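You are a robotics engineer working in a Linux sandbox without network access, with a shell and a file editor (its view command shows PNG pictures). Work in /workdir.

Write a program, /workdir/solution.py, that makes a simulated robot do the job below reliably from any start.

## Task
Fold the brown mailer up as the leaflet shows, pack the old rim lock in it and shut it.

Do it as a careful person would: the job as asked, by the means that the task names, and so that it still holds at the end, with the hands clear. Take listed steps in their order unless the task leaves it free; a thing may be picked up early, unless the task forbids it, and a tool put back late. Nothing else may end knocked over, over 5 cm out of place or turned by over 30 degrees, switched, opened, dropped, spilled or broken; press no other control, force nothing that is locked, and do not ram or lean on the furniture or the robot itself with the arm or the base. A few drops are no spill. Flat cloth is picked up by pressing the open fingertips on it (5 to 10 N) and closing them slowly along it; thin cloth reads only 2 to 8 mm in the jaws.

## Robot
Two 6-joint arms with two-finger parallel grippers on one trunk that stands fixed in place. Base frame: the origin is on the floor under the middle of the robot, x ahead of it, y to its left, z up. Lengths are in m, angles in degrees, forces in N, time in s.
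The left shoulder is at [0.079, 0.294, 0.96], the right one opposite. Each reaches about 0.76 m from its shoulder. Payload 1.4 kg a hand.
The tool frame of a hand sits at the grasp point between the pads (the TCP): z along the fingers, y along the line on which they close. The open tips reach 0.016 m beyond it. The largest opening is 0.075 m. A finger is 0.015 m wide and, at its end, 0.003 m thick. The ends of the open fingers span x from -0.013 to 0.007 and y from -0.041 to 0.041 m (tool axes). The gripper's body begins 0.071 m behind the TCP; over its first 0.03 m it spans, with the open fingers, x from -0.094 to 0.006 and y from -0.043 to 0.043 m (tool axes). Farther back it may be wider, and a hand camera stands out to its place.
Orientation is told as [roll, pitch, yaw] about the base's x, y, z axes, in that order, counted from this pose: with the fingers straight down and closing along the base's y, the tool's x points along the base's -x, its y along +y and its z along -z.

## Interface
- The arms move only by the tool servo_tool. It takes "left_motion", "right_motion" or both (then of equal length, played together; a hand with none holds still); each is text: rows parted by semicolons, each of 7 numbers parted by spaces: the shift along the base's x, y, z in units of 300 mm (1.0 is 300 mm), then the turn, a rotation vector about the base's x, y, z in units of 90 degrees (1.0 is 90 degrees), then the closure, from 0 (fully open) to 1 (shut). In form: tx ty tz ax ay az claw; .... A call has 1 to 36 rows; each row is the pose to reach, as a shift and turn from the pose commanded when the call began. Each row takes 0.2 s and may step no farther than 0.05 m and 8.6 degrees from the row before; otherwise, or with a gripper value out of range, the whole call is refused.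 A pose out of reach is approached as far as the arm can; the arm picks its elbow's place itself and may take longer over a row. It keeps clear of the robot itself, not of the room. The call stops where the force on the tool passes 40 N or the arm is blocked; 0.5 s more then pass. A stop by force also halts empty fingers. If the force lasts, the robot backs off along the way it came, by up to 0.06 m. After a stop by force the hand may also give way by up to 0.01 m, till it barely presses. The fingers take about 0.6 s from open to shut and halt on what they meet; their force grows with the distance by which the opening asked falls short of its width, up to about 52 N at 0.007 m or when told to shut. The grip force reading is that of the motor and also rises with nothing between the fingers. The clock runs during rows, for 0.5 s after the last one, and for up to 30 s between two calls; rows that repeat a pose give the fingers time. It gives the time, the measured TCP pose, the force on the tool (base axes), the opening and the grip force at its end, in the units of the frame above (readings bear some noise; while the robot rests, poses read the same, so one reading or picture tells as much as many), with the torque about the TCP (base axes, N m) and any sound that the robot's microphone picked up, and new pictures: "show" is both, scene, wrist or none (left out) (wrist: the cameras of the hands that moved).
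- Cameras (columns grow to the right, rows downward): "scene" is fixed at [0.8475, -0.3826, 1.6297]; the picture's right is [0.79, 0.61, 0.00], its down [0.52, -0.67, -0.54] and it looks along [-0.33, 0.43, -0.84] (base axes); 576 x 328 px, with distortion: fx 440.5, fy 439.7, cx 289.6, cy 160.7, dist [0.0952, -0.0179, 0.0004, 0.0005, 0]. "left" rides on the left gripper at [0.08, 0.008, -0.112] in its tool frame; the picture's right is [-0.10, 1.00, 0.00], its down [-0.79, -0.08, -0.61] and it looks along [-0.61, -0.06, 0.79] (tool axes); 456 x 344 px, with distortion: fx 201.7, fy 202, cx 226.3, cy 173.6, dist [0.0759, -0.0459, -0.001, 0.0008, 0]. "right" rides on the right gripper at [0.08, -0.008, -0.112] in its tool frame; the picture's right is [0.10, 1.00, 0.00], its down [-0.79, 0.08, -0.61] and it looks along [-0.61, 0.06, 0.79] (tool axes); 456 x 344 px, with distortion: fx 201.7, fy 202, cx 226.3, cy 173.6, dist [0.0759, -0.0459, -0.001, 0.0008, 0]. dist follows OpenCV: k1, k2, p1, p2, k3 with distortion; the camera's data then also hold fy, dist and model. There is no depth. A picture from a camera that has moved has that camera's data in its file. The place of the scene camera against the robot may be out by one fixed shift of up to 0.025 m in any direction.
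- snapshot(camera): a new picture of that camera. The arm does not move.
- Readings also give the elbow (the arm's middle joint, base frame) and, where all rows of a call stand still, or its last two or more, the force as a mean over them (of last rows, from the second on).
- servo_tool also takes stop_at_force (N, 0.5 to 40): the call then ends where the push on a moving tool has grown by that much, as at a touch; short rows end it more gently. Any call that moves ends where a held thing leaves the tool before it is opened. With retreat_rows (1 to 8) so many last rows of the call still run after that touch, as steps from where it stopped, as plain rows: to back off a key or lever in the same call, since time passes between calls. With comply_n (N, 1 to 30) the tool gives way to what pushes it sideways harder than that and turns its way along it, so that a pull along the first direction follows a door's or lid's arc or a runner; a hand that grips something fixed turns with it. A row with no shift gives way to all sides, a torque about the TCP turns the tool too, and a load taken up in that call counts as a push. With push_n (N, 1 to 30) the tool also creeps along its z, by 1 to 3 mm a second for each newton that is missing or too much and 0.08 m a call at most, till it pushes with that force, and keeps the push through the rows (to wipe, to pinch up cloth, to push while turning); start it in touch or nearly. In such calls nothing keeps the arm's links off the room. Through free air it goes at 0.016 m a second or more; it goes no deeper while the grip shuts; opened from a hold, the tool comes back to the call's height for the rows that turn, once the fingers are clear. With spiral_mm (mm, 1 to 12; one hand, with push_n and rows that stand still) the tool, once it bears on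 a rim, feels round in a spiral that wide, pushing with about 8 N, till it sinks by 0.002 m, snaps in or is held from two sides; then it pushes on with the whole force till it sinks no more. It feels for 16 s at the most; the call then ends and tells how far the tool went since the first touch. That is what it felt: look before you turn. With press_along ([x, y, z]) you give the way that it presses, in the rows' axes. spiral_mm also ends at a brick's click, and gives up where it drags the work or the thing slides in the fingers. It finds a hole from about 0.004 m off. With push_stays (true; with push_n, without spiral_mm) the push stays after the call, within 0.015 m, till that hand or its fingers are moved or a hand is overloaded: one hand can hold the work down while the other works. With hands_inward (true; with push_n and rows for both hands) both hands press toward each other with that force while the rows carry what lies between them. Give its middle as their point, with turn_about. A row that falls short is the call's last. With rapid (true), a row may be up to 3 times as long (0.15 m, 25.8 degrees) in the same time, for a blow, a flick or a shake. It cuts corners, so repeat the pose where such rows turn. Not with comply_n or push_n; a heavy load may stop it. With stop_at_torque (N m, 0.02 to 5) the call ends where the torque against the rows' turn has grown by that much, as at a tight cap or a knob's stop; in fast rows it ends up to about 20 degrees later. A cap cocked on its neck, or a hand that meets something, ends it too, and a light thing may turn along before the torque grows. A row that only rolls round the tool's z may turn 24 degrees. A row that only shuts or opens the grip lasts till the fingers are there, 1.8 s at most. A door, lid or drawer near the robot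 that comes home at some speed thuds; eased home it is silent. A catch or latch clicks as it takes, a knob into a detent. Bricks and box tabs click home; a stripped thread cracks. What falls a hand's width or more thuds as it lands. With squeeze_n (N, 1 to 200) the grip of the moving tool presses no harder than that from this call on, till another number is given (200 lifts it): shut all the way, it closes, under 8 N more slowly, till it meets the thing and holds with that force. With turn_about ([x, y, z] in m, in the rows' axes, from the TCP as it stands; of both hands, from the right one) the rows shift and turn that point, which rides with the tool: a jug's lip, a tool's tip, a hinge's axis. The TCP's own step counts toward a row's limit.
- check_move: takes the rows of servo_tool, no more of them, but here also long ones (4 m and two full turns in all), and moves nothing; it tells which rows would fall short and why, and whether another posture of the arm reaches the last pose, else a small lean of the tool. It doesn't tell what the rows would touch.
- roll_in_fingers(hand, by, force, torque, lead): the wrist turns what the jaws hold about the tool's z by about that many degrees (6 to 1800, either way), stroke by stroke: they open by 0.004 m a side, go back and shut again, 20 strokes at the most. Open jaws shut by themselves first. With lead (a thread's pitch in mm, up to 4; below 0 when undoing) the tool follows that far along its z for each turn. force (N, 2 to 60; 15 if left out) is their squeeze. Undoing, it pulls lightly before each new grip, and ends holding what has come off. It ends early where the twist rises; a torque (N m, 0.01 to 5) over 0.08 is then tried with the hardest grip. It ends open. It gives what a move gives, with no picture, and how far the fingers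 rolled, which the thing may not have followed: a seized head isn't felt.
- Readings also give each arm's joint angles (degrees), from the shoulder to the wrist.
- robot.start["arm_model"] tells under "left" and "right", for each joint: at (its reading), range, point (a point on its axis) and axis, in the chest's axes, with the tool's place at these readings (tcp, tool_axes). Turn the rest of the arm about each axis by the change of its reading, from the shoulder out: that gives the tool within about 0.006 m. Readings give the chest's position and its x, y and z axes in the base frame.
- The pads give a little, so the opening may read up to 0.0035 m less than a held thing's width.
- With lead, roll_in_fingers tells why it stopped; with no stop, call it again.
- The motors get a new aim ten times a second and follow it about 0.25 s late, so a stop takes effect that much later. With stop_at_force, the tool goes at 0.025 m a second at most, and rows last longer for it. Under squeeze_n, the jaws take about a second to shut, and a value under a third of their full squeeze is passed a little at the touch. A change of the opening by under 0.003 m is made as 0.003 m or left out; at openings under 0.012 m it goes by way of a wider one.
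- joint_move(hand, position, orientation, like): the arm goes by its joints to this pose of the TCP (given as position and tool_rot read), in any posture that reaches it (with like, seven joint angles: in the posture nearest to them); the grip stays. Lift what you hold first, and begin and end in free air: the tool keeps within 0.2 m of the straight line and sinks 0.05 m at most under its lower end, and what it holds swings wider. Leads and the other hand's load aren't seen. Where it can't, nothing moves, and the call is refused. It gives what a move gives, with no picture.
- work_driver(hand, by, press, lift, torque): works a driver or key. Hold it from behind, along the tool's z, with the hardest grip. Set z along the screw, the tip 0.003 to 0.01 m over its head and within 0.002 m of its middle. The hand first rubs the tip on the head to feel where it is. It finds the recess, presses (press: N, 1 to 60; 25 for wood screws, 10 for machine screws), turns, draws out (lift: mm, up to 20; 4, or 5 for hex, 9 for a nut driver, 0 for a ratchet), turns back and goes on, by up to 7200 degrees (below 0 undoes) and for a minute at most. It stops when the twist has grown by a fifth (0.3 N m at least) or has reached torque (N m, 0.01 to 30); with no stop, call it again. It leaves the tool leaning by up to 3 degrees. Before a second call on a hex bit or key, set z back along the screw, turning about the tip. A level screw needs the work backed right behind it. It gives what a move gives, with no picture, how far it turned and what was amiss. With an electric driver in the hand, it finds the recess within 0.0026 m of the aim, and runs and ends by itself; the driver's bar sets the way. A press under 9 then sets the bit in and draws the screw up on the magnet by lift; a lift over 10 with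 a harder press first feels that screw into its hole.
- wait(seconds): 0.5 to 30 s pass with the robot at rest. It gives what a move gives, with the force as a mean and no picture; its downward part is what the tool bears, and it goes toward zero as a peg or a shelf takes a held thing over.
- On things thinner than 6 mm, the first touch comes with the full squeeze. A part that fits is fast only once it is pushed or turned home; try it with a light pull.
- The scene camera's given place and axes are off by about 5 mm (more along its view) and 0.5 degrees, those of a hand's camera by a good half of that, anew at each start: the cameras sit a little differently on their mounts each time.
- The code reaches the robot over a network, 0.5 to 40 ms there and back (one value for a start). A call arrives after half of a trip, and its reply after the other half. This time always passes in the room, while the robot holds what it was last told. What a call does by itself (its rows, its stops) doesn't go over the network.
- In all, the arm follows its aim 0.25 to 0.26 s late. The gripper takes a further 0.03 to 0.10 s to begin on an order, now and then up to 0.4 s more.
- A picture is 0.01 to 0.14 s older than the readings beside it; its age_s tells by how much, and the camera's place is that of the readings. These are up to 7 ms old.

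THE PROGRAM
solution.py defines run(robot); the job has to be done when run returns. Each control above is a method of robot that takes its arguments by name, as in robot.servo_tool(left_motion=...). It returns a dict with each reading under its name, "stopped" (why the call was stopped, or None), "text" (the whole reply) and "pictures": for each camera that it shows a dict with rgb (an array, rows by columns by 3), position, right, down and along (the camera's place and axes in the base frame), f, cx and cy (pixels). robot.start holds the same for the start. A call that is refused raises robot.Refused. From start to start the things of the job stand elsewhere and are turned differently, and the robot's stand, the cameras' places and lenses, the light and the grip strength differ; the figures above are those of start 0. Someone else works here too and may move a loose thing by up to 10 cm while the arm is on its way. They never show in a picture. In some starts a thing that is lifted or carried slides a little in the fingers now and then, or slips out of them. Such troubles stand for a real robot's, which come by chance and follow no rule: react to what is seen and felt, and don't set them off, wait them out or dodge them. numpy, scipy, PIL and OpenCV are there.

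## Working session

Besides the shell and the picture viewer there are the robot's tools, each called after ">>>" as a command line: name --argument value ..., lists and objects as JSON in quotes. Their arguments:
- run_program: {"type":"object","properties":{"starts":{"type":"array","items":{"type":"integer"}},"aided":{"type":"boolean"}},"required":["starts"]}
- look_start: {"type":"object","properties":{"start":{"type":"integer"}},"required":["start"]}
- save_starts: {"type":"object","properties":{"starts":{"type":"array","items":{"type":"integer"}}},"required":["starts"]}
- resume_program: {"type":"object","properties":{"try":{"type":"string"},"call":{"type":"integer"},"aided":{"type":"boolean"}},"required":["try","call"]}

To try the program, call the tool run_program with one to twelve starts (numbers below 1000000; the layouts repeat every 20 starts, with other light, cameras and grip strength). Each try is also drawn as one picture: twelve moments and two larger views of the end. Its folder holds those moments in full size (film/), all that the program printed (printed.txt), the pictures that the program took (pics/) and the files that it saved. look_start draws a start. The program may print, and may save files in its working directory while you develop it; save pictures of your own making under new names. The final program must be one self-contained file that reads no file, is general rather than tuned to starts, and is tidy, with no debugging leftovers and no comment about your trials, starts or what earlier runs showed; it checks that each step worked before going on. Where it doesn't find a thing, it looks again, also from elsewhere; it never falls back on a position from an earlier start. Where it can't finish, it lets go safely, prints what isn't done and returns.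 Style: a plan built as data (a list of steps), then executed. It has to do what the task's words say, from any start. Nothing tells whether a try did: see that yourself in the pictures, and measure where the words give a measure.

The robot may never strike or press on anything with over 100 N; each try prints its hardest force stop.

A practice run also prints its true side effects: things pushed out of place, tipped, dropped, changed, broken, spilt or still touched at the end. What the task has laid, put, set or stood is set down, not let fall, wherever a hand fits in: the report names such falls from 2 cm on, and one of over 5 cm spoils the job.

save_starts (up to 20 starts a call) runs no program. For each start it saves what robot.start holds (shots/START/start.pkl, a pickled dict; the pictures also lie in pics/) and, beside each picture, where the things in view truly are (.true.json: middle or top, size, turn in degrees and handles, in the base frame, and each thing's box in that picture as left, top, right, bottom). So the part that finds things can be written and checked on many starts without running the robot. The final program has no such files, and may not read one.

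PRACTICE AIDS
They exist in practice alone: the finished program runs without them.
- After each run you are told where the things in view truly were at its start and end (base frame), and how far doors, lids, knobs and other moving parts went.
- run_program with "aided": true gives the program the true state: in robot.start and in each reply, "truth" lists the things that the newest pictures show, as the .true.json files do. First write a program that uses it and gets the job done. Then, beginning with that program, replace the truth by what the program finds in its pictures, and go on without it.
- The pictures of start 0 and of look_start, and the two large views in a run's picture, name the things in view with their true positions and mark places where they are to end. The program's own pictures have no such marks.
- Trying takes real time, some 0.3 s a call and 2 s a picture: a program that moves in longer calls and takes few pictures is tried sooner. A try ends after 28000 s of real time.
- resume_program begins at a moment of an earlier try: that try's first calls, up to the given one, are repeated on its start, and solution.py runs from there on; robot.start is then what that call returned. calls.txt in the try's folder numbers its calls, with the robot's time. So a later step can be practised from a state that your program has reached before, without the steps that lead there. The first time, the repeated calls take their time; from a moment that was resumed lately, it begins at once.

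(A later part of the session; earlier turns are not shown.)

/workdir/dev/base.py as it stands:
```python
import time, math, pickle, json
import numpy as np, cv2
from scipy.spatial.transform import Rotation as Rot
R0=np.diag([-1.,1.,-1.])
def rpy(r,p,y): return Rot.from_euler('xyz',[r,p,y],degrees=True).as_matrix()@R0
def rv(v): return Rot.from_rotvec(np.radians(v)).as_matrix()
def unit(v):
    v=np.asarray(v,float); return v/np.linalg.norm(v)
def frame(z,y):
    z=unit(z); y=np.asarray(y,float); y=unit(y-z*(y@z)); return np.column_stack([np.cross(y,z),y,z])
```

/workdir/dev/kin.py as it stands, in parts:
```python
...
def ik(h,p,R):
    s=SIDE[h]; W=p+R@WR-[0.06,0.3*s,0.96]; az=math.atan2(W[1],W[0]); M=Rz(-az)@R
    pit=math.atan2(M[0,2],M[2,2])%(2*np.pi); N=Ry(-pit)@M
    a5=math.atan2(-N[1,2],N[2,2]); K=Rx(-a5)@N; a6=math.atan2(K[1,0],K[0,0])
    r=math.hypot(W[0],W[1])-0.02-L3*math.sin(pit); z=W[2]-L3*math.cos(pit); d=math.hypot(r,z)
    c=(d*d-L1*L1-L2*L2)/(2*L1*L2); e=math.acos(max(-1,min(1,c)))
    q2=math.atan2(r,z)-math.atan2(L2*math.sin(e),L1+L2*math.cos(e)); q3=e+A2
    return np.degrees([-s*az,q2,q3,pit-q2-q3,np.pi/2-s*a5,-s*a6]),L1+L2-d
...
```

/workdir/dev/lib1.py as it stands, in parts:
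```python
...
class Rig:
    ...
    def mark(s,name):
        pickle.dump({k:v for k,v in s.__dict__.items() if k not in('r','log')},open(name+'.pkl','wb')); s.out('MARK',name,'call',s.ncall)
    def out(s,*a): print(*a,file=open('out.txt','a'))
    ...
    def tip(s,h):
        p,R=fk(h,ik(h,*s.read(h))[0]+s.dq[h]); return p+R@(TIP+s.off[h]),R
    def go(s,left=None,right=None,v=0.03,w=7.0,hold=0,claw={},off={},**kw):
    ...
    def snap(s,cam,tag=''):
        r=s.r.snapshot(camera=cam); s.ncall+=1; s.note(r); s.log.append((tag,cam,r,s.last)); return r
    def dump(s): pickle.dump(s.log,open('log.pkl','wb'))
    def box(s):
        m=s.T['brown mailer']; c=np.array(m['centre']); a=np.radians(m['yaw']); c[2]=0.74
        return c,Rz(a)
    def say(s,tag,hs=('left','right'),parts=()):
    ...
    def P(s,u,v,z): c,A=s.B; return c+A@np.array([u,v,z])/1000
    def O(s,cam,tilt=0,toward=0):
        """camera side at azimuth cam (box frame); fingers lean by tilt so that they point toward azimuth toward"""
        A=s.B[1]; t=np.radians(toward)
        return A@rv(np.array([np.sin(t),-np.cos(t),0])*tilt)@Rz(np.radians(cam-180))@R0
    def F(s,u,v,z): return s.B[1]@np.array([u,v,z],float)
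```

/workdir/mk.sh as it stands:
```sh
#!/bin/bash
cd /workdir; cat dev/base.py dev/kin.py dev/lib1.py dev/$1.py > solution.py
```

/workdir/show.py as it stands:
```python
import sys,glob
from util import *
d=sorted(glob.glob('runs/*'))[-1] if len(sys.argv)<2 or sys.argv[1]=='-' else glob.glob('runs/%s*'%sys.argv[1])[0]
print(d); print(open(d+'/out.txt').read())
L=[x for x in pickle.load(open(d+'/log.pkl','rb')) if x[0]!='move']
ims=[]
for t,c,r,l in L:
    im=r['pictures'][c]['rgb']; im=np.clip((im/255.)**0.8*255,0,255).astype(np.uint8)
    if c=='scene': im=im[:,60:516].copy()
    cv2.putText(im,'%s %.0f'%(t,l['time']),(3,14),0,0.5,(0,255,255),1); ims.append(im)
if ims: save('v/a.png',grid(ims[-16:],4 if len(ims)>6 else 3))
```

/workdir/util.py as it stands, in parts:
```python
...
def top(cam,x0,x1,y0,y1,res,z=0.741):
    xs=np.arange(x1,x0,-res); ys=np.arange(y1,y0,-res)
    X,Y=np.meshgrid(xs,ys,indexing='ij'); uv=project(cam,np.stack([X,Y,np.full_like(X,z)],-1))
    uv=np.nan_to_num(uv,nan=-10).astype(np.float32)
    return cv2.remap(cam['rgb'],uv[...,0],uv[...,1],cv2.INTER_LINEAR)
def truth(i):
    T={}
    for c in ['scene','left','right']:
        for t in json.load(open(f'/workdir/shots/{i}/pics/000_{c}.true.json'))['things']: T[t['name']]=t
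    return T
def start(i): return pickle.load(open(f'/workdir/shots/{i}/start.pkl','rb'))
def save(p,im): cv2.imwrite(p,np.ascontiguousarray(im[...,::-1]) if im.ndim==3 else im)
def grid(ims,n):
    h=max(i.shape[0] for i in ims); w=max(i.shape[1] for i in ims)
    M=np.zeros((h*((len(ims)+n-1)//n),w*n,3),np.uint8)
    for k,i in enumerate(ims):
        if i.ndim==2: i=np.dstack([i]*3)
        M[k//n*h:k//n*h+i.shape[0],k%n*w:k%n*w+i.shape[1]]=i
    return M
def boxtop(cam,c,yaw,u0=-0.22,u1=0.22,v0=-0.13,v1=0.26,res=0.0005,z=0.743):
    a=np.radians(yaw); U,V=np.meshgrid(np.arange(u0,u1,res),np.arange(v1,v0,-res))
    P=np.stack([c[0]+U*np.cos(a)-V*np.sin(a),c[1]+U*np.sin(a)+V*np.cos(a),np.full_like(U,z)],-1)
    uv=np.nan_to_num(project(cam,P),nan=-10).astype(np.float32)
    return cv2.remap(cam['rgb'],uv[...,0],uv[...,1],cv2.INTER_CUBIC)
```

View /workdir/runs/012_start3/film.png

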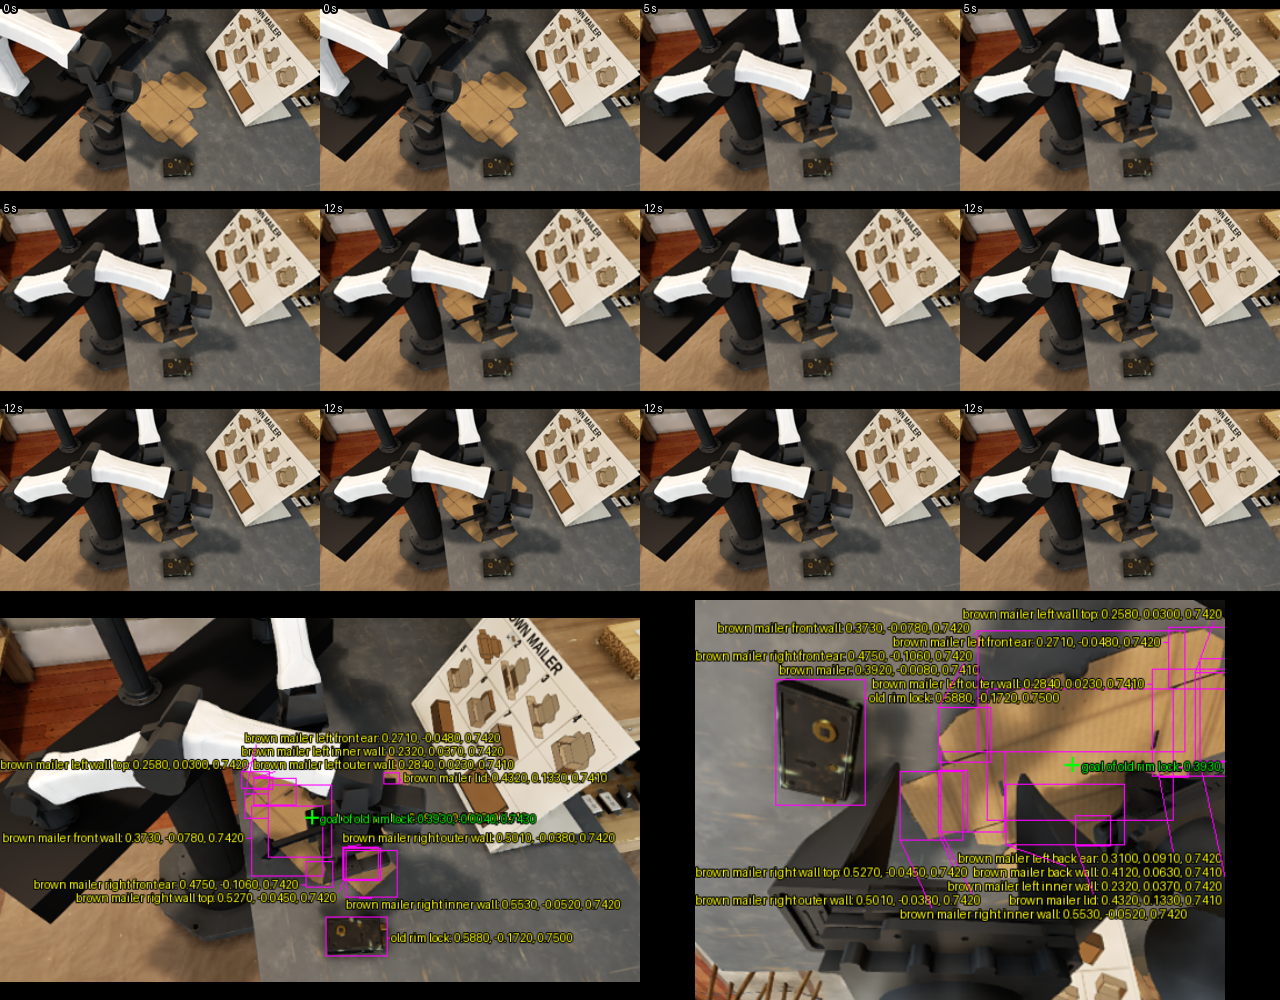

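```bash
cd /workdir; cat > dev/e7.py <<'E'
def rows(g,h,L):
    p0,Ra=g.cmd[h]
    return ';'.join(' '.join('%.6f'%x for x in [*((p-p0)/0.3),*(Rot.from_matrix(R@Ra.T).as_rotvec()/(np.pi/2)),1]) for p,R in L)
def run(robot):
    g=Rig(robot); g.B=g.box()
    g.out(list(robot.start.keys()))
    R=rpy(0,0,0)
    g.go(left=(np.array([0.33,0.15,0.85]),R),right=(np.array([0.33,-0.15,0.85]),R),claw={'left':1,'right':1})
    for k in range(2):
        t=time.time()
        Rl=rpy(-20*k,0,0); Rr=rpy(20*k,0,0)
        r=robot.check_move(left_motion=rows(g,'left',[(np.array([0.33,0.15-0.015*i,0.85]),Rl) for i in range(11)]),right_motion=rows(g,'right',[(np.array([0.33,-0.15+0.015*i,0.85]),Rr) for i in range(11)]))
        g.out(time.time()-t,{k:v for k,v in r.items() if k not in('truth','pictures')})
    for k in range(3):
        Rl=rpy(-15*k,0,0); Rr=rpy(15*k,0,0)
        g.go(left=(np.array([0.33,0.15,0.85]),Rl),right=(np.array([0.33,-0.15,0.85]),Rr))
        g.go(left=(np.array([0.33,0.01,0.85]),Rl),right=(np.array([0.33,-0.01,0.85]),Rr),v=0.01,hold=3)
        g.out(g.tip('left')[0].round(3),g.tip('right')[0].round(3),g.last['left_tool_rot'],g.last['right_tool_rot']); g.snap('scene'); g.snap('left')
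    g.out(g.last['text'])
    g.dump()
E
./mk.sh e7
```

```text
(no output)
```

>>> run_program --starts '[18]'

```text
start 18: the program crashed; ended at 0 s after 0 calls; force stops 0; side effects: none; picture: runs/013_start18/film.png
truly, at the start (base frame, m): brown mailer middle [0.322, 0.023, 0.741], turned -73.0 degrees; old rim lock middle [0.569, -0.189, 0.75], turned -48.0 degrees; brown mailer inside top [0.326, 0.024, 0.743], turned -73.0 degrees; brown mailer left outer wall middle [0.288, 0.13, 0.741], turned to -0.0 degrees (shut 90.0, open 0.0); brown mailer right inner wall middle [0.372, -0.136, 0.741], turned to 0.0 degrees (shut 90.0, open 0.0); brown mailer left wall top middle [0.28, 0.156, 0.741], turned to -0.0 degrees (shut 90.0, open 0.0); brown mailer left back ear middle [0.359, 0.146, 0.741], turned to 0.0 degrees (shut 90.0, open 0.0); brown mailer right wall top middle [0.364, -0.11, 0.741], turned to 0.0 degrees (shut 90.0, open 0.0); brown mailer left inner wall middle [0.272, 0.182, 0.741], turned to 0.0 degrees (shut 90.0, open 0.0); brown mailer right outer wall middle [0.356, -0.084, 0.741], turned to -0.0 degrees (shut 90.0, open 0.0); brown mailer left front ear middle [0.221, 0.103, 0.741], turned to -0.0 degrees (shut 90.0, open 0.0); brown mailer right front ear middle [0.285, -0.1, 0.741], turned to -0.0 degrees (shut 90.0, open 0.0); brown mailer back wall middle [0.392, 0.045, 0.741], turned to -0.0 degrees (shut 90.0, open 0.0); brown mailer right back ear middle [0.423, -0.056, 0.741], turned to 0.0 degrees (shut 90.0, open 0.0); brown mailer left lid wing middle [0.433, 0.157, 0.741], turned to 0.0 degrees (shut 90.0, open 0.0); brown mailer front wall middle [0.252, 0.001, 0.741], turned to 0.0 degrees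 (shut 90.0, open 0.0)
truly, at the end (base frame, m): brown mailer middle [0.322, 0.023, 0.741], turned -73.0 degrees; old rim lock middle [0.569, -0.189, 0.75], turned -48.0 degrees; brown mailer inside top [0.326, 0.024, 0.743], turned -73.0 degrees; brown mailer left outer wall middle [0.288, 0.13, 0.741], turned to -0.0 degrees (shut 90.0, open 0.0); brown mailer right inner wall middle [0.372, -0.136, 0.741], turned to 0.0 degrees (shut 90.0, open 0.0); brown mailer left wall top middle [0.28, 0.156, 0.741], turned to -0.0 degrees (shut 90.0, open 0.0); brown mailer left back ear middle [0.359, 0.146, 0.741], turned to 0.0 degrees (shut 90.0, open 0.0); brown mailer right wall top middle [0.364, -0.11, 0.741], turned to 0.0 degrees (shut 90.0, open 0.0); brown mailer left inner wall middle [0.272, 0.182, 0.741], turned to 0.0 degrees (shut 90.0, open 0.0); brown mailer right outer wall middle [0.356, -0.084, 0.741], turned to -0.0 degrees (shut 90.0, open 0.0); brown mailer left front ear middle [0.221, 0.103, 0.741], turned to -0.0 degrees (shut 90.0, open 0.0); brown mailer right front ear middle [0.285, -0.1, 0.741], turned to -0.0 degrees (shut 90.0, open 0.0); brown mailer back wall middle [0.392, 0.045, 0.741], turned to -0.0 degrees (shut 90.0, open 0.0); brown mailer right back ear middle [0.423, -0.056, 0.741], turned to 0.0 degrees (shut 90.0, open 0.0); brown mailer left lid wing middle [0.433, 0.157, 0.741], turned to 0.0 degrees (shut 90.0, open 0.0); brown mailer front wall middle [0.252, 0.001, 0.741], turned to 0.0 degrees (shut 90.0, open 0.0)
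truly, parts that move: brown mailer left outer wall turns from 90 (shut) to 0 (open) degrees: -0 at the start, -0 to -0 on the way, -0 at the end; brown mailer right inner wall turns from 90 (shut) to 0 (open) degrees: 0 at the start, 0 to 0 on the way, 0 at the end; brown mailer left wall top turns from 90 (shut) to 0 (open) degrees: -0 at the start, -0 to -0 on the way, -0 at the end; brown mailer left back ear turns from 90 (shut) to 0 (open) degrees: 0 at the start, 0 to 0 on the way, 0 at the end; brown mailer right wall top turns from 90 (shut) to 0 (open) degrees: 0 at the start, 0 to 0 on the way, 0 at the end; brown mailer left inner wall turns from 90 (shut) to 0 (open) degrees: 0 at the start, 0 to 0 on the way, 0 at the end; brown mailer right outer wall turns from 90 (shut) to 0 (open) degrees: -0 at the start, -0 to -0 on the way, -0 at the end; brown mailer left front ear turns from 90 (shut) to 0 (open) degrees: -0 at the start, -0 to -0 on the way, -0 at the end
Traceback (most recent call last):
  File "solution.py", line 129, in run
    g=Rig(robot); g.B=g.box()
                      ~~~~~^^
  File "solution.py", line 106, in box
    m=s.T['brown mailer']; c=np.array(m['centre']); a=np.radians(m['yaw']); c[2]=0.74
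      ~~~^^^^^^^^^^^^^^^^
KeyError: 'brown mailer'
```

```bash
cd /workdir; python3 show.py
```

```text
runs/013_start18Traceback (most recent call last):
  File "/workdir/show.py", line 4, in <module>
    print(d); print(open(d+'/out.txt').read())
                    ~~~~^^^^^^^^^^^^^^
FileNotFoundError: [Errno 2] No such file or directory: 'runs/013_start18/out.txt'
```

>>> run_program --starts '[18]' --aided true

```text
start 18: the program ran to its end; ended at 14 s after 15 calls; force stops 0; side effects: none; picture: runs/014_start18/film.png
truly, at the start (base frame, m): brown mailer middle [0.322, 0.023, 0.741], turned -73.0 degrees; old rim lock middle [0.569, -0.189, 0.75], turned -48.0 degrees; brown mailer inside top [0.326, 0.024, 0.743], turned -73.0 degrees; brown mailer left outer wall middle [0.288, 0.13, 0.741], turned to -0.0 degrees (shut 90.0, open 0.0); brown mailer right inner wall middle [0.372, -0.136, 0.741], turned to 0.0 degrees (shut 90.0, open 0.0); brown mailer left wall top middle [0.28, 0.156, 0.741], turned to -0.0 degrees (shut 90.0, open 0.0); brown mailer left back ear middle [0.359, 0.146, 0.741], turned to 0.0 degrees (shut 90.0, open 0.0); brown mailer right wall top middle [0.364, -0.11, 0.741], turned to 0.0 degrees (shut 90.0, open 0.0); brown mailer left inner wall middle [0.272, 0.182, 0.741], turned to 0.0 degrees (shut 90.0, open 0.0); brown mailer right outer wall middle [0.356, -0.084, 0.741], turned to -0.0 degrees (shut 90.0, open 0.0); brown mailer left front ear middle [0.221, 0.103, 0.741], turned to -0.0 degrees (shut 90.0, open 0.0); brown mailer right front ear middle [0.285, -0.1, 0.741], turned to -0.0 degrees (shut 90.0, open 0.0); brown mailer back wall middle [0.392, 0.045, 0.741], turned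 to -0.0 degrees (shut 90.0, open 0.0); brown mailer right back ear middle [0.423, -0.056, 0.741], turned to 0.0 degrees (shut 90.0, open 0.0); brown mailer left lid wing middle [0.433, 0.157, 0.741], turned to 0.0 degrees (shut 90.0, open 0.0); brown mailer front wall middle [0.252, 0.001, 0.741], turned to 0.0 degrees (shut 90.0, open 0.0)
truly, at the end (base frame, m): brown mailer middle [0.322, 0.023, 0.741], turned -73.0 degrees; old rim lock middle [0.569, -0.189, 0.75], turned -48.0 degrees; brown mailer inside top [0.326, 0.024, 0.743], turned -73.0 degrees; brown mailer back wall middle [0.392, 0.045, 0.741], turned to -0.0 degrees (shut 90.0, open 0.0); brown mailer right outer wall middle [0.356, -0.084, 0.741], turned to -0.0 degrees (shut 90.0, open 0.0); brown mailer front wall middle [0.252, 0.001, 0.741], turned to 0.0 degrees (shut 90.0, open 0.0); brown mailer right front ear middle [0.285, -0.1, 0.741], turned to -0.0 degrees (shut 90.0, open 0.0); brown mailer right back ear middle [0.423, -0.056, 0.741], turned to 0.0 degrees (shut 90.0, open 0.0); brown mailer right wall top middle [0.364, -0.11, 0.741], turned to 0.0 degrees (shut 90.0, open 0.0); brown mailer left outer wall middle [0.288, 0.13, 0.741], turned to -0.0 degrees (shut 90.0, open 0.0); brown mailer right inner wall middle [0.372, -0.136, 0.741], turned to 0.0 degrees (shut 90.0, open 0.0); brown mailer left back ear middle [0.359, 0.146, 0.741], turned to 0.0 degrees (shut 90.0, open 0.0); brown mailer left front ear middle [0.221, 0.103, 0.741], turned to -0.0 degrees (shut 90.0, open 0.0); brown mailer lid middle [0.461, 0.067, 0.741], turned to -0.0 degrees (shut 90.0, open 0.0); brown mailer left wall top middle [0.28, 0.156, 0.741], turned to -0.0 degrees (shut 90.0, open 0.0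); brown mailer right lid wing middle [0.49, -0.023, 0.741], turned to 0.0 degrees (shut 90.0, open 0.0)
truly, parts that move: brown mailer left outer wall turns from 90 (shut) to 0 (open) degrees: -0 at the start, -0 to -0 on the way, -0 at the end; brown mailer right inner wall turns from 90 (shut) to 0 (open) degrees: 0 at the start, 0 to 0 on the way, 0 at the end; brown mailer left wall top turns from 90 (shut) to 0 (open) degrees: -0 at the start, -0 to -0 on the way, -0 at the end; brown mailer left back ear turns from 90 (shut) to 0 (open) degrees: 0 at the start, 0 to 0 on the way, 0 at the end; brown mailer right wall top turns from 90 (shut) to 0 (open) degrees: 0 at the start, 0 to 0 on the way, 0 at the end; brown mailer left inner wall turns from 90 (shut) to 0 (open) degrees: 0 at the start, 0 to 0 on the way, 0 at the end; brown mailer right outer wall turns from 90 (shut) to 0 (open) degrees: -0 at the start, -0 to -0 on the way, -0 at the end; brown mailer left front ear turns from 90 (shut) to 0 (open) degrees: -0 at the start, -0 to -0 on the way, -0 at the end
```

```bash
cd /workdir; python3 show.py | cut -c1-1500
```

```text
runs/014_start18
['stopped', 'text', 'time', 'left_position', 'left_tool_rot', 'left_wrist_force', 'left_ft_torque', 'left_width', 'left_grip_force', 'left_joint angles', 'left_elbow', 'right_position', 'right_tool_rot', 'right_wrist_force', 'right_ft_torque', 'right_width', 'right_grip_force', 'right_joint angles', 'right_elbow', 'chest position', 'chest axes', 'truth', 'pictures', 'arm_model']
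0.13849258422851562 {'stopped': None, 'text': 'left hand would fall short: row 6, 7 (row 6: the arm would meet the other arm; short by 0.007 m and 0.0 degrees; another posture of the arm reaches the last pose)\nright hand would fall short: row 7 (row 7: the arm would meet the other arm; short by 0.008 m and 0.0 degrees; another posture of the arm reaches the last pose)', 'left hand would fall short': 'row 6, 7 (row 6: the arm would meet the other arm; short by 0.007 m and 0.0 degrees; another posture of the arm reaches the last pose)', 'right hand would fall short': 'row 7 (row 7: the arm would meet the other arm; short by 0.008 m and 0.0 degrees; another posture of the arm reaches the last pose)'}
0.12270879745483398 {'stopped': None, 'text': 'every row is in reach', 'every row is in reach': ''}
STOPPED stopped in row 8 (left hand): the arm was blocked (arm near the other arm); the commanded pose is now the measured one
[0.329 0.085 0.848] [ 0.328 -0.084  0.848] [-1.2, 0.7, 2.1] [1.2, 1.5, -2.8]
STOPPED stopped in row 13 (left hand): the arm was blocked (arm near the other arm); the commanded pose is now the measured one
[0.329 0.041 0.849] [ 0.329 -0.041  0.848] [-16.3, 0.7, 1.7] [15.8, 2.1, -2.3]
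[0.329 0.011 0.85 ] [ 0.331 -0.009  0.85 ] [-31.3, 1.2, 1.5] [31.6, 1.8, -2.0]
time: 13.7
left_position: [0.3294, 0.0124, 0.867]
left_tool_rot: [-31.3, 1.2, 1.5]
left_wrist_force: [-2.6, 2.8, 0.3]
left_mean force: [-3.59, 2.87, -0.41]
left_ft_torque: [-0.02, 0.03, -0.07]
left_width: 0.0
left_grip_force: 41.8
left_joint angles: [32.5, 24.3, 0.0, 108.4, 29.4, 63.8, 38.6]
left_elbow: [0.169, 0.2311, 1.2011]
right_position: [0.3318, -0.0143, 0.8686]
right_tool_rot: [31.6, 1.8, -2.0]
right_wrist_force: [-3.2, -2.3, 0.6]
right_mean force: [-4.67, -2.97, 0.11]
right_ft_torque: [0.05, -0.01, 0.02]
right_width: 0.0
right_grip_force: 37.1
right_joint angles: [31.8, 24.5, 0.0, 107.9, 30.1, 63.3, 38.5]
right_elbow: [0.1699, -0.232, 1.2]
left joints allow a turn about the tool's z of: [160.0, -80.0]
right joints allow a turn about the tool's z of: [80.0, -160.0]
chest position: [-0.0, 0.0001, 0.96]
chest axes: [[1.0, 0.0, 0.0], [0.0, 1.0, 0.0], [0.0, 0.0, 1.0]]
stops so far: 2
```

View /workdir/v/a.png

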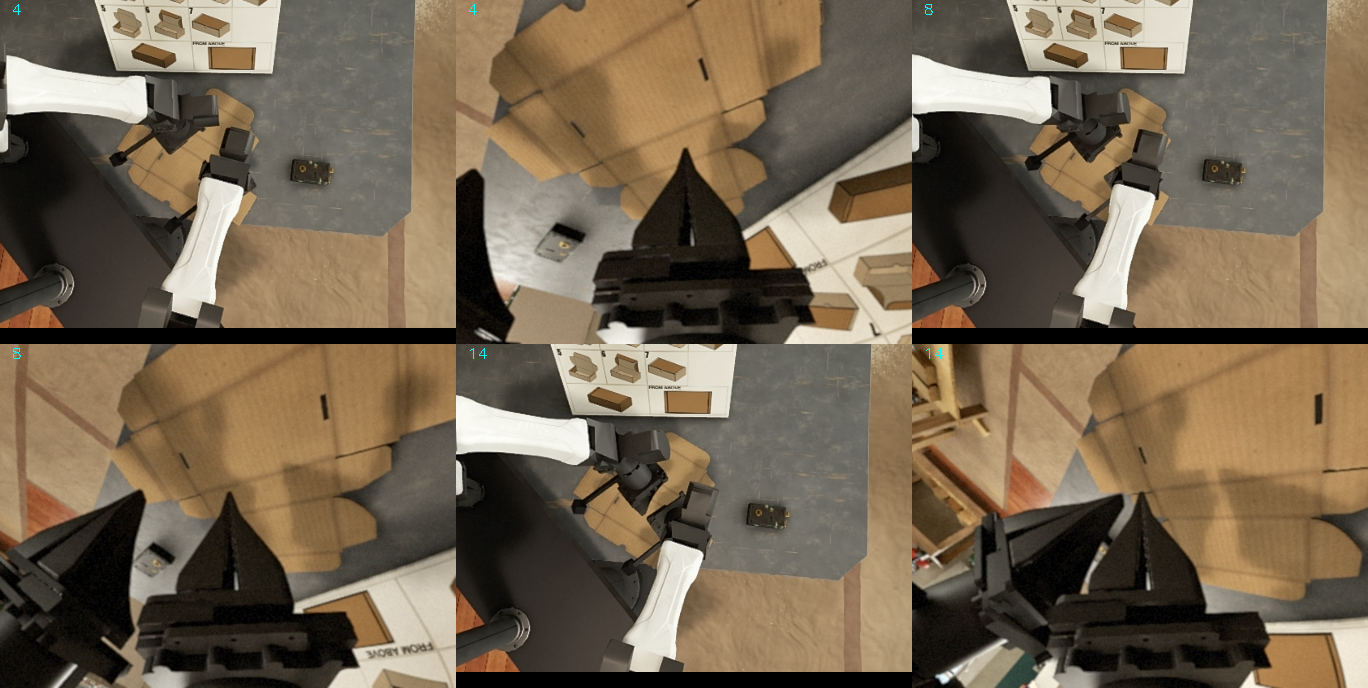

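```bash
cd /workdir; cat > dev/e6.py <<'E'
def run(robot):
    g=Rig(robot); g.B=g.box(); P,O,F=g.P,g.O,g.F
    try:
        Rr=O(-90,25,180); Rl=O(-90,8,0); V=-25
        g.go(right=(P(0,0,100),Rr),left=(P(-170,V,100),Rl),claw={'right':1,'left':0})
        g.go(right=(P(-10,0,20),Rr),left=(P(-202,V,20),Rl),off={'left':[0,-0.0375*np.sign(Rl[:,1]@g.B[1][:,0]),0]}); g.say('above')
        g.go(right=[(P(-10,0,2),Rr),(P(-10,0,2),Rr,F(0,0,-12))],v=0.008); g.say('hold'); g.snap('left','a')
        def arc(a,f,ft,r=101,R=Rl):
            c,s=np.cos(np.radians(a)),np.sin(np.radians(a)); return P(-88.2-r*c,V,r*s),R,F(f*c+ft*s,0,-f*s+ft*c)
        f=4
        g.go(left=[(P(-199,V,-1),Rl),(P(-197,V,-1),Rl,F(0,0,-2))],v=0.005); g.say('down',['left'])
        g.go(left=[(P(-189,V,-1),Rl,F(f,0,-2))],v=0.005); g.say('in',['left']); g.mark('m1')
        for a,ft in ((0,0),(2,0.5),(4,1),(6,1),(9,1),(12,1),(16,1),(20,1),(25,1),(30,1)):
            g.go(left=arc(a,f,ft),v=0.003); g.say('arc%d %d'%(a,ft),['left'])
            if np.linalg.norm(g.tip('left')[0]-g.aim['left'][0])>0.02: break
        g.snap('left','a')
        g.go(left=(P(-215,V,50),Rl),v=0.01,hold=3); g.say('off'); g.snap('scene','a')
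        g.mark('m2')
    finally: g.dump()
E
./mk.sh e6
```

```text
(no output)
```

>>> run_program --starts '[18]' --aided true

```text
start 18: the program ran to its end; ended at 18 s after 18 calls; force stops 0; side effects: lock mailer is still touched; picture: runs/015_start18/film.png
truly, at the start (base frame, m): brown mailer middle [0.322, 0.023, 0.741], turned -73.0 degrees; old rim lock middle [0.569, -0.189, 0.75], turned -48.0 degrees; brown mailer inside top [0.326, 0.024, 0.743], turned -73.0 degrees; brown mailer left outer wall middle [0.288, 0.13, 0.741], turned to -0.0 degrees (shut 90.0, open 0.0); brown mailer right inner wall middle [0.372, -0.136, 0.741], turned to 0.0 degrees (shut 90.0, open 0.0); brown mailer left wall top middle [0.28, 0.156, 0.741], turned to -0.0 degrees (shut 90.0, open 0.0); brown mailer left back ear middle [0.359, 0.146, 0.741], turned to 0.0 degrees (shut 90.0, open 0.0); brown mailer right wall top middle [0.364, -0.11, 0.741], turned to 0.0 degrees (shut 90.0, open 0.0); brown mailer left inner wall middle [0.272, 0.182, 0.741], turned to 0.0 degrees (shut 90.0, open 0.0); brown mailer right outer wall middle [0.356, -0.084, 0.741], turned to -0.0 degrees (shut 90.0, open 0.0); brown mailer left front ear middle [0.221, 0.103, 0.741], turned to -0.0 degrees (shut 90.0, open 0.0); brown mailer right front ear middle [0.285, -0.1, 0.741], turned to -0.0 degrees (shut 90.0, open 0.0); brown mailer back wall middle [0.392, 0.045, 0.741], turned to -0.0 degrees (shut 90.0, open 0.0); brown mailer right back ear middle [0.423, -0.056, 0.741], turned to 0.0 degrees (shut 90.0, open 0.0); brown mailer left lid wing middle [0.433, 0.157, 0.741], turned to 0.0 degrees (shut 90.0, open 0.0); brown mailer front wall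 middle [0.252, 0.001, 0.741], turned to 0.0 degrees (shut 90.0, open 0.0)
truly, at the end (base frame, m): brown mailer middle [0.322, 0.023, 0.741], turned -73.0 degrees; old rim lock middle [0.569, -0.189, 0.75], turned -48.0 degrees; brown mailer inside top [0.326, 0.024, 0.743], turned -73.0 degrees; brown mailer front wall middle [0.252, 0.001, 0.742], turned to 0.0 degrees (shut 90.0, open 0.0); brown mailer left inner wall middle [0.272, 0.181, 0.742], turned to -0.2 degrees (shut 90.0, open 0.0); brown mailer back wall middle [0.393, 0.045, 0.742], turned to 0.0 degrees (shut 90.0, open 0.0); brown mailer left wall top middle [0.28, 0.156, 0.742], turned to -0.5 degrees (shut 90.0, open 0.0); brown mailer left outer wall middle [0.288, 0.13, 0.742], turned to 0.7 degrees (shut 90.0, open 0.0); brown mailer left front ear middle [0.222, 0.102, 0.742], turned to 0.0 degrees (shut 90.0, open 0.0); brown mailer right outer wall middle [0.356, -0.085, 0.742], turned to 0.0 degrees (shut 90.0, open 0.0); brown mailer left back ear middle [0.359, 0.146, 0.742], turned to 0.0 degrees (shut 90.0, open 0.0); brown mailer right front ear middle [0.285, -0.1, 0.742], turned to 0.0 degrees (shut 90.0, open 0.0); brown mailer right back ear middle [0.423, -0.057, 0.742], turned to 0.0 degrees (shut 90.0, open 0.0); brown mailer right wall top middle [0.364, -0.111, 0.742], turned to -0.0 degrees (shut 90.0, open 0.0); brown mailer lid middle [0.461, 0.067, 0.742], turned to -0.0 degrees (shut 90.0, open 0.0); brown mailer right inner wall middle [0.372, -0.136, 0.742], turned to -0.0 degrees (shut 90.0, open 0.0)
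truly, parts that move: brown mailer left outer wall turns from 90 (shut) to 0 (open) degrees: -0 at the start, -0 to 10.6 on the way, 0.7 at the end; brown mailer right inner wall turns from 90 (shut) to 0 (open) degrees: 0 at the start, 0 to 0 on the way, -0 at the end; brown mailer left wall top turns from 90 (shut) to 0 (open) degrees: -0 at the start, -0.5 to 10.8 on the way, -0.5 at the end; brown mailer left back ear turns from 90 (shut) to 0 (open) degrees: 0 at the start, 0 to 0 on the way, 0 at the end; brown mailer right wall top turns from 90 (shut) to 0 (open) degrees: 0 at the start, 0 to 0 on the way, -0 at the end; brown mailer left inner wall turns from 90 (shut) to 0 (open) degrees: 0 at the start, -0.2 to 9.9 on the way, -0.2 at the end; brown mailer right outer wall turns from 90 (shut) to 0 (open) degrees: -0 at the start, -0 to -0 on the way, 0 at the end; brown mailer left front ear turns from 90 (shut) to 0 (open) degrees: -0 at the start, -0 to -0 on the way, 0 at the end
```

```bash
cd /workdir; python3 show.py | cut -c1-300
```

```text
runs/015_start18
above t=3.3 box[0, 0, 1] -73.0/0 |l [-202.9, -26.6, 19.3] e[-0.9, -1.6, -0.7] F[-0.1, 0.3, 1.1] |r [-11.3, -0.9, 19.5] e[-1.3, -0.9, -0.5] F[0.9, -0.1, 1.6] 
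hold t=5.0 box[0, 0, 1] -73.0/0 |l [-203.0, -26.6, 19.3] e[-1.0, -1.6, -0.7] F[-0.1, 0.3, 1.2] |r [-8.8, -2.1, -0.8] e[1.2, -2.1, -2.8] F[0.5, 0.1, -10.3] 
down t=6.8 box[0, 0, 1] -73.0/0 |l [-199.2, -27.3, -0.4] e[-2.2, -2.3, 0.6] F[0.3, 0.1, -3.0] 
in t=7.8 box[0, 0, 1] -73.0/0 |l [-193.1, -27.7, 0.1] e[-4.1, -2.7, 1.1] F[4.7, -0.0, -4.8] 
MARK m1 call 6
arc0 0 t=8.5 box[0, 0, 1] -73.0/0 |l [-191.5, -27.0, 0.3] e[-2.3, -2.0, 0.3] F[4.5, 0.0, -2.2] 
arc2 0 t=9.4 box[0, 0, 1] -73.0/0 |l [-191.8, -27.0, 3.7] e[-2.6, -2.0, 0.2] F[4.5, 0.1, -1.4] low=2
arc4 1 t=10.4 box[0, 0, 1] -73.0/0 |l [-191.7, -27.1, 7.7] e[-2.7, -2.1, 0.7] F[4.5, 0.1, -0.4] liw=1 lwt=1 low=3
arc6 1 t=11.3 box[0, 0, 1] -73.0/0 |l [-191.1, -27.1, 10.9] e[-2.4, -2.1, 0.3] F[4.3, 0.2, 0.3] liw=2 lwt=2 low=4
arc9 1 t=12.2 box[0, 0, 1] -73.0/0 |l [-190.4, -27.0, 16.4] e[-2.4, -2.0, 0.6] F[4.4, 0.1, -0.8] liw=4 lwt=4 low=5
arc12 1 t=13.1 box[0, 0, 1] -73.0/0 |l [-189.1, -26.7, 21.7] e[-2.1, -1.7, 0.7] F[4.4, 0.1, -1.2] liw=5 lwt=6 low=7
arc16 1 t=14.3 box[0, 0, 1] -73.0/0 |l [-187.2, -27.1, 28.2] e[-1.9, -2.1, 0.4] F[4.2, 0.2, -0.1] liw=8 lwt=8 low=8
arc20 1 t=15.4 box[0, 0, 1] -73.0/0 |l [-184.2, -26.8, 35.4] e[-1.1, -1.8, 0.9] F[4.4, 0.1, -2.1] liw=10 lwt=11 low=11
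arc25 1 t=16.5 box[0, 0, 1] -73.0/0 |l [-159.1, -15.3, 47.3] e[20.6, 9.7, 4.6] F[1.6, -0.3, -2.9] 
off t=18.5 box[0, 0, 1] -73.0/0 |l [-214.0, -26.9, 50.4] e[1.0, -1.9, 0.4] F[-0.4, 0.4, 0.7] |r [-8.8, -2.4, -0.9] e[1.2, -2.4, -2.9] F[0.5, 0.1, -10.5] 
MARK m2 call 18
```

```bash
cd /workdir; python3 -c "
from util import *
ims=[]
for i in range(20):
    s=start(i); m=truth(i)['brown mailer']
    im=top(s['pictures']['scene'],0.0,0.85,-0.4,0.65,0.0032)
    def px(x,y): return int((0.65-y)/0.0032),int((0.85-x)/0.0032)
    for y in (0.3,-0.3): cv2.circle(im,px(0.06,y),int(0.5/0.0032),(0,255,0),1)
    cv2.putText(im,str(i),(3,18),0,0.7,(255,255,0),2); ims.append(im)
save('v/b.png',grid(ims,5))
"
```

```text
(no output)
```

View /workdir/v/b.png

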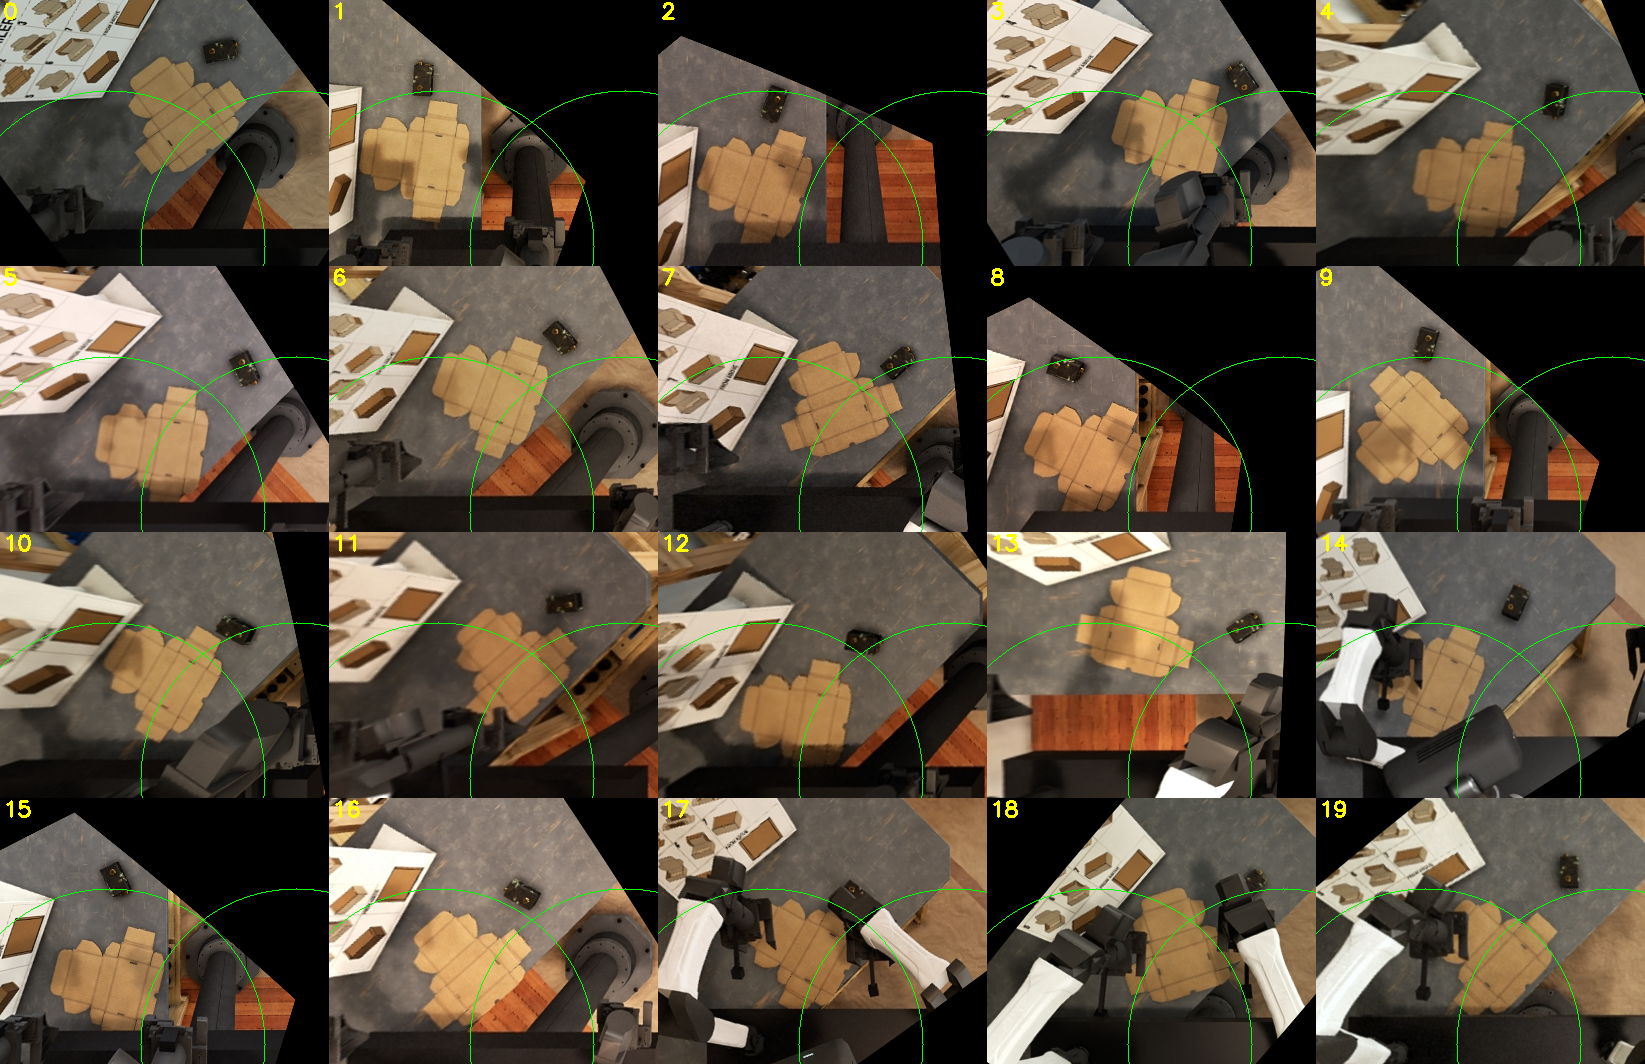

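```bash
cd /workdir; python3 -c "
from util import *
ims=[]
for i in (16,0,11):
    s=start(i); m=truth(i)['brown mailer']
    im=boxtop(s['pictures']['scene'],m['centre'],m['yaw'],-0.25,0.25,-0.22,0.28,0.001)
    for v in (0,-100,-150): cv2.line(im,(0,280-v),(20,280-v),(0,255,0),1)
    cv2.putText(im,str(i),(3,18),0,0.7,(255,255,0),2); ims.append(im)
save('v/b.png',grid(ims,3))
"
```

```text
(no output)
```

View /workdir/v/b.png

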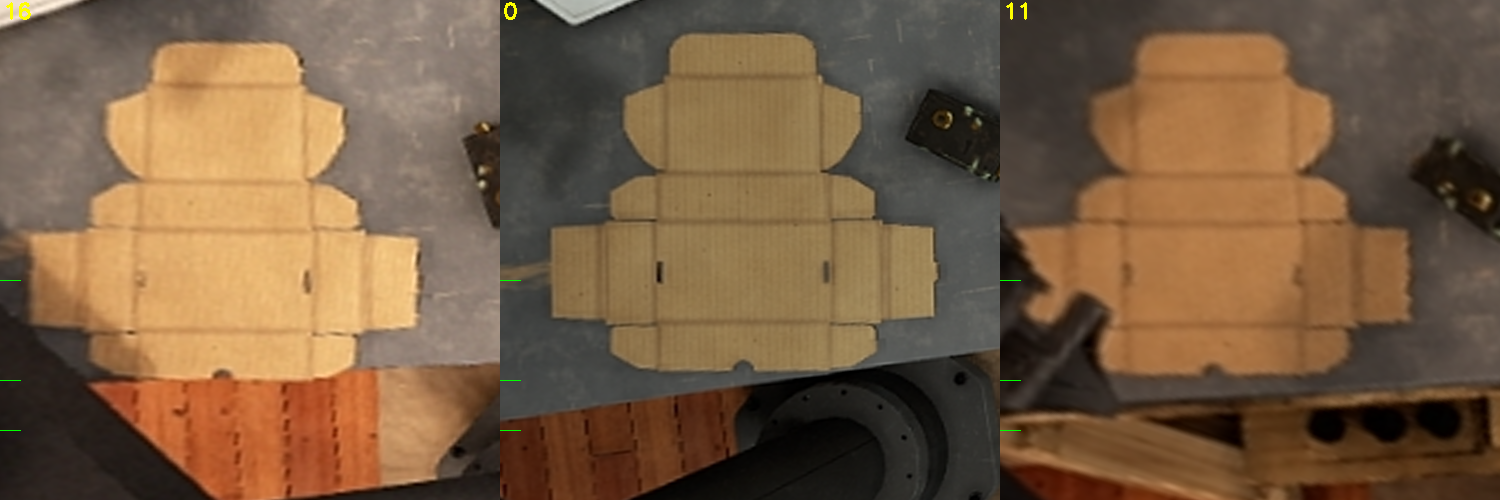

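```bash
cd /workdir; cat > dev/e8.py <<'E'
def run(robot):
    g=Rig(robot); g.B=g.box(); P,O,F=g.P,g.O,g.F
    try:
        Rl=O(180,25,-90); Rr=O(0,45,90); U=25
        Rr=O(180,45,90)
        for c in (0,180): g.out(c,np.round(ik('right',P(U,-130,0),O(c,45,90))[0]))
        Rr=min((O(c,45,90) for c in (0,180)),key=lambda R:abs(ik('right',P(U,-130,0),R)[0][5]))
        g.go(left=(P(0,25,100),Rl),right=(P(U,-170,100),Rr),claw={'left':1,'right':1})
        g.go(left=[(P(0,25,15),Rl),(P(0,25,2),Rl),(P(0,25,2),Rl,F(0,0,-4))],v=0.015); g.say('press',['left'])
        g.go(left=[(P(0,-12,2),Rl,F(0,-2,-4))],v=0.008); g.say('drag',['left'])
        g.snap('right','a'); g.B=g.box()
        g.go(left=[(P(0,25,2),Rl,F(0,0,-16))],right=(P(U,-115,-15),Rr)); g.say('hold')
        def at(a,r=38):
            c,s=np.cos(np.radians(a)),np.sin(np.radians(a)); return P(U,-49.5-r*c-3*s,r*s-3*c+1.5),Rr
        def edge(a,d=14):
            c,s=np.cos(np.radians(a)),np.sin(np.radians(a)); return P(U,-49.5-47.5*c+d*0.53+1,47.5*s-d*0.85),Rr
        g.go(right=edge(-3),v=0.01); g.say('under',['right']); g.mark('m1')
        for top in (10,20,35,50):
            g.go(right=[edge(a) for a in range(0,top+1,5)],v=0.01,hold=1); g.say('up%d'%top,['right'])
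            if top==35: g.snap('right','a')
            g.go(right=[edge(a) for a in range(top,-6,-5)],v=0.01,hold=1); g.say('  back',['right'])
        g.mark('m2')
        for top in (70,90,110,130):
            g.go(right=[edge(a) for a in range(0,51,10)]+[at(a) for a in range(60,top+1,10)],v=0.01,hold=1); g.say('up%d'%top,['right'])
            g.snap('right','a')
            g.go(right=[at(a) for a in range(top,59,-10)]+[edge(a) for a in range(50,-1,-10)],v=0.01,hold=1); g.say('  back',['right'])
        for i in range(3): g.go(right=edge(0),hold=10); g.say('  wait',['right'])
        g.mark('m3')
    finally: g.dump()
E
./mk.sh e8
```

```text
(no output)
```

>>> run_program --starts '[16]' --aided true

```text
start 16: the program ran to its end; ended at 59 s after 30 calls; force stops 0; side effects: none; picture: runs/016_start16/film.png
truly, at the start (base frame, m): brown mailer middle [0.291, 0.155, 0.741], turned -48.0 degrees; old rim lock middle [0.563, 0.015, 0.75], turned 61.0 degrees; brown mailer inside top [0.294, 0.158, 0.743], turned -48.0 degrees; brown mailer back wall middle [0.346, 0.204, 0.741], turned to -0.0 degrees (shut 90.0, open 0.0); brown mailer left back ear middle [0.275, 0.282, 0.741], turned to 0.0 degrees (shut 90.0, open 0.0); brown mailer left lid wing middle [0.338, 0.322, 0.741], turned to 0.0 degrees (shut 90.0, open 0.0); brown mailer lid middle [0.4, 0.252, 0.741], turned to -0.0 degrees (shut 90.0, open 0.0); brown mailer left outer wall middle [0.217, 0.239, 0.741], turned to -0.0 degrees (shut 90.0, open 0.0); brown mailer left wall top middle [0.198, 0.259, 0.741], turned to -0.0 degrees (shut 90.0, open 0.0); brown mailer left inner wall middle [0.181, 0.279, 0.741], turned to 0.0 degrees (shut 90.0, open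 0.0); brown mailer tuck flap middle [0.451, 0.297, 0.741], turned to -0.0 degrees (shut 90.0, open 0.0); brown mailer front wall middle [0.237, 0.106, 0.741], turned to 0.0 degrees (shut 90.0, open 0.0); brown mailer left front ear middle [0.167, 0.186, 0.741], turned to -0.0 degrees (shut 90.0, open 0.0); brown mailer right back ear middle [0.416, 0.124, 0.741], turned to 0.0 degrees (shut 90.0, open 0.0); brown mailer right lid wing middle [0.463, 0.182, 0.741], turned to 0.0 degrees (shut 90.0, open 0.0); brown mailer right outer wall middle [0.366, 0.071, 0.741], turned to -0.0 degrees (shut 90.0, open 0.0)
truly, at the end (base frame, m): brown mailer middle [0.291, 0.155, 0.741], turned -48.0 degrees; old rim lock middle [0.563, 0.015, 0.75], turned 61.0 degrees; brown mailer inside top [0.294, 0.158, 0.743], turned -48.0 degrees; brown mailer back wall middle [0.346, 0.204, 0.741], turned to -0.0 degrees (shut 90.0, open 0.0); brown mailer left back ear middle [0.275, 0.282, 0.741], turned to 0.0 degrees (shut 90.0, open 0.0); brown mailer left outer wall middle [0.217, 0.239, 0.741], turned to -0.0 degrees (shut 90.0, open 0.0); brown mailer lid middle [0.4, 0.252, 0.741], turned to -0.0 degrees (shut 90.0, open 0.0); brown mailer front wall middle [0.237, 0.106, 0.741], turned to 0.0 degrees (shut 90.0, open 0.0); brown mailer right back ear middle [0.416, 0.124, 0.741], turned to 0.0 degrees (shut 90.0, open 0.0); brown mailer left wall top middle [0.198, 0.259, 0.741], turned to -0.0 degrees (shut 90.0, open 0.0); brown mailer right outer wall middle [0.366, 0.071, 0.741], turned to -0.0 degrees (shut 90.0, open 0.0); brown mailer left lid wing middle [0.338, 0.322, 0.741], turned to 0.0 degrees (shut 90.0, open 0.0); brown mailer left front ear middle [0.167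, 0.186, 0.741], turned to -0.0 degrees (shut 90.0, open 0.0); brown mailer right front ear middle [0.308, 0.028, 0.741], turned to -0.0 degrees (shut 90.0, open 0.0); brown mailer right lid wing middle [0.463, 0.182, 0.741], turned to 0.0 degrees (shut 90.0, open 0.0); brown mailer left inner wall middle [0.181, 0.279, 0.741], turned to 0.0 degrees (shut 90.0, open 0.0)
truly, parts that move: brown mailer back wall turns from 90 (shut) to 0 (open) degrees: -0 at the start, -0 to -0 on the way, -0 at the end; brown mailer left back ear turns from 90 (shut) to 0 (open) degrees: 0 at the start, 0 to 0 on the way, 0 at the end; brown mailer left lid wing turns from 90 (shut) to 0 (open) degrees: 0 at the start, 0 to 0 on the way, 0 at the end; brown mailer lid turns from 90 (shut) to 0 (open) degrees: -0 at the start, -0 to -0 on the way, -0 at the end; brown mailer left outer wall turns from 90 (shut) to 0 (open) degrees: -0 at the start, -0 to -0 on the way, -0 at the end; brown mailer left wall top turns from 90 (shut) to 0 (open) degrees: -0 at the start, -0 to -0 on the way, -0 at the end; brown mailer left inner wall turns from 90 (shut) to 0 (open) degrees: 0 at the start, 0 to 0 on the way, 0 at the end; brown mailer tuck flap turns from 90 (shut) to 0 (open) degrees: -0 at the start, -0 to -0 on the way, -0 at the end
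```

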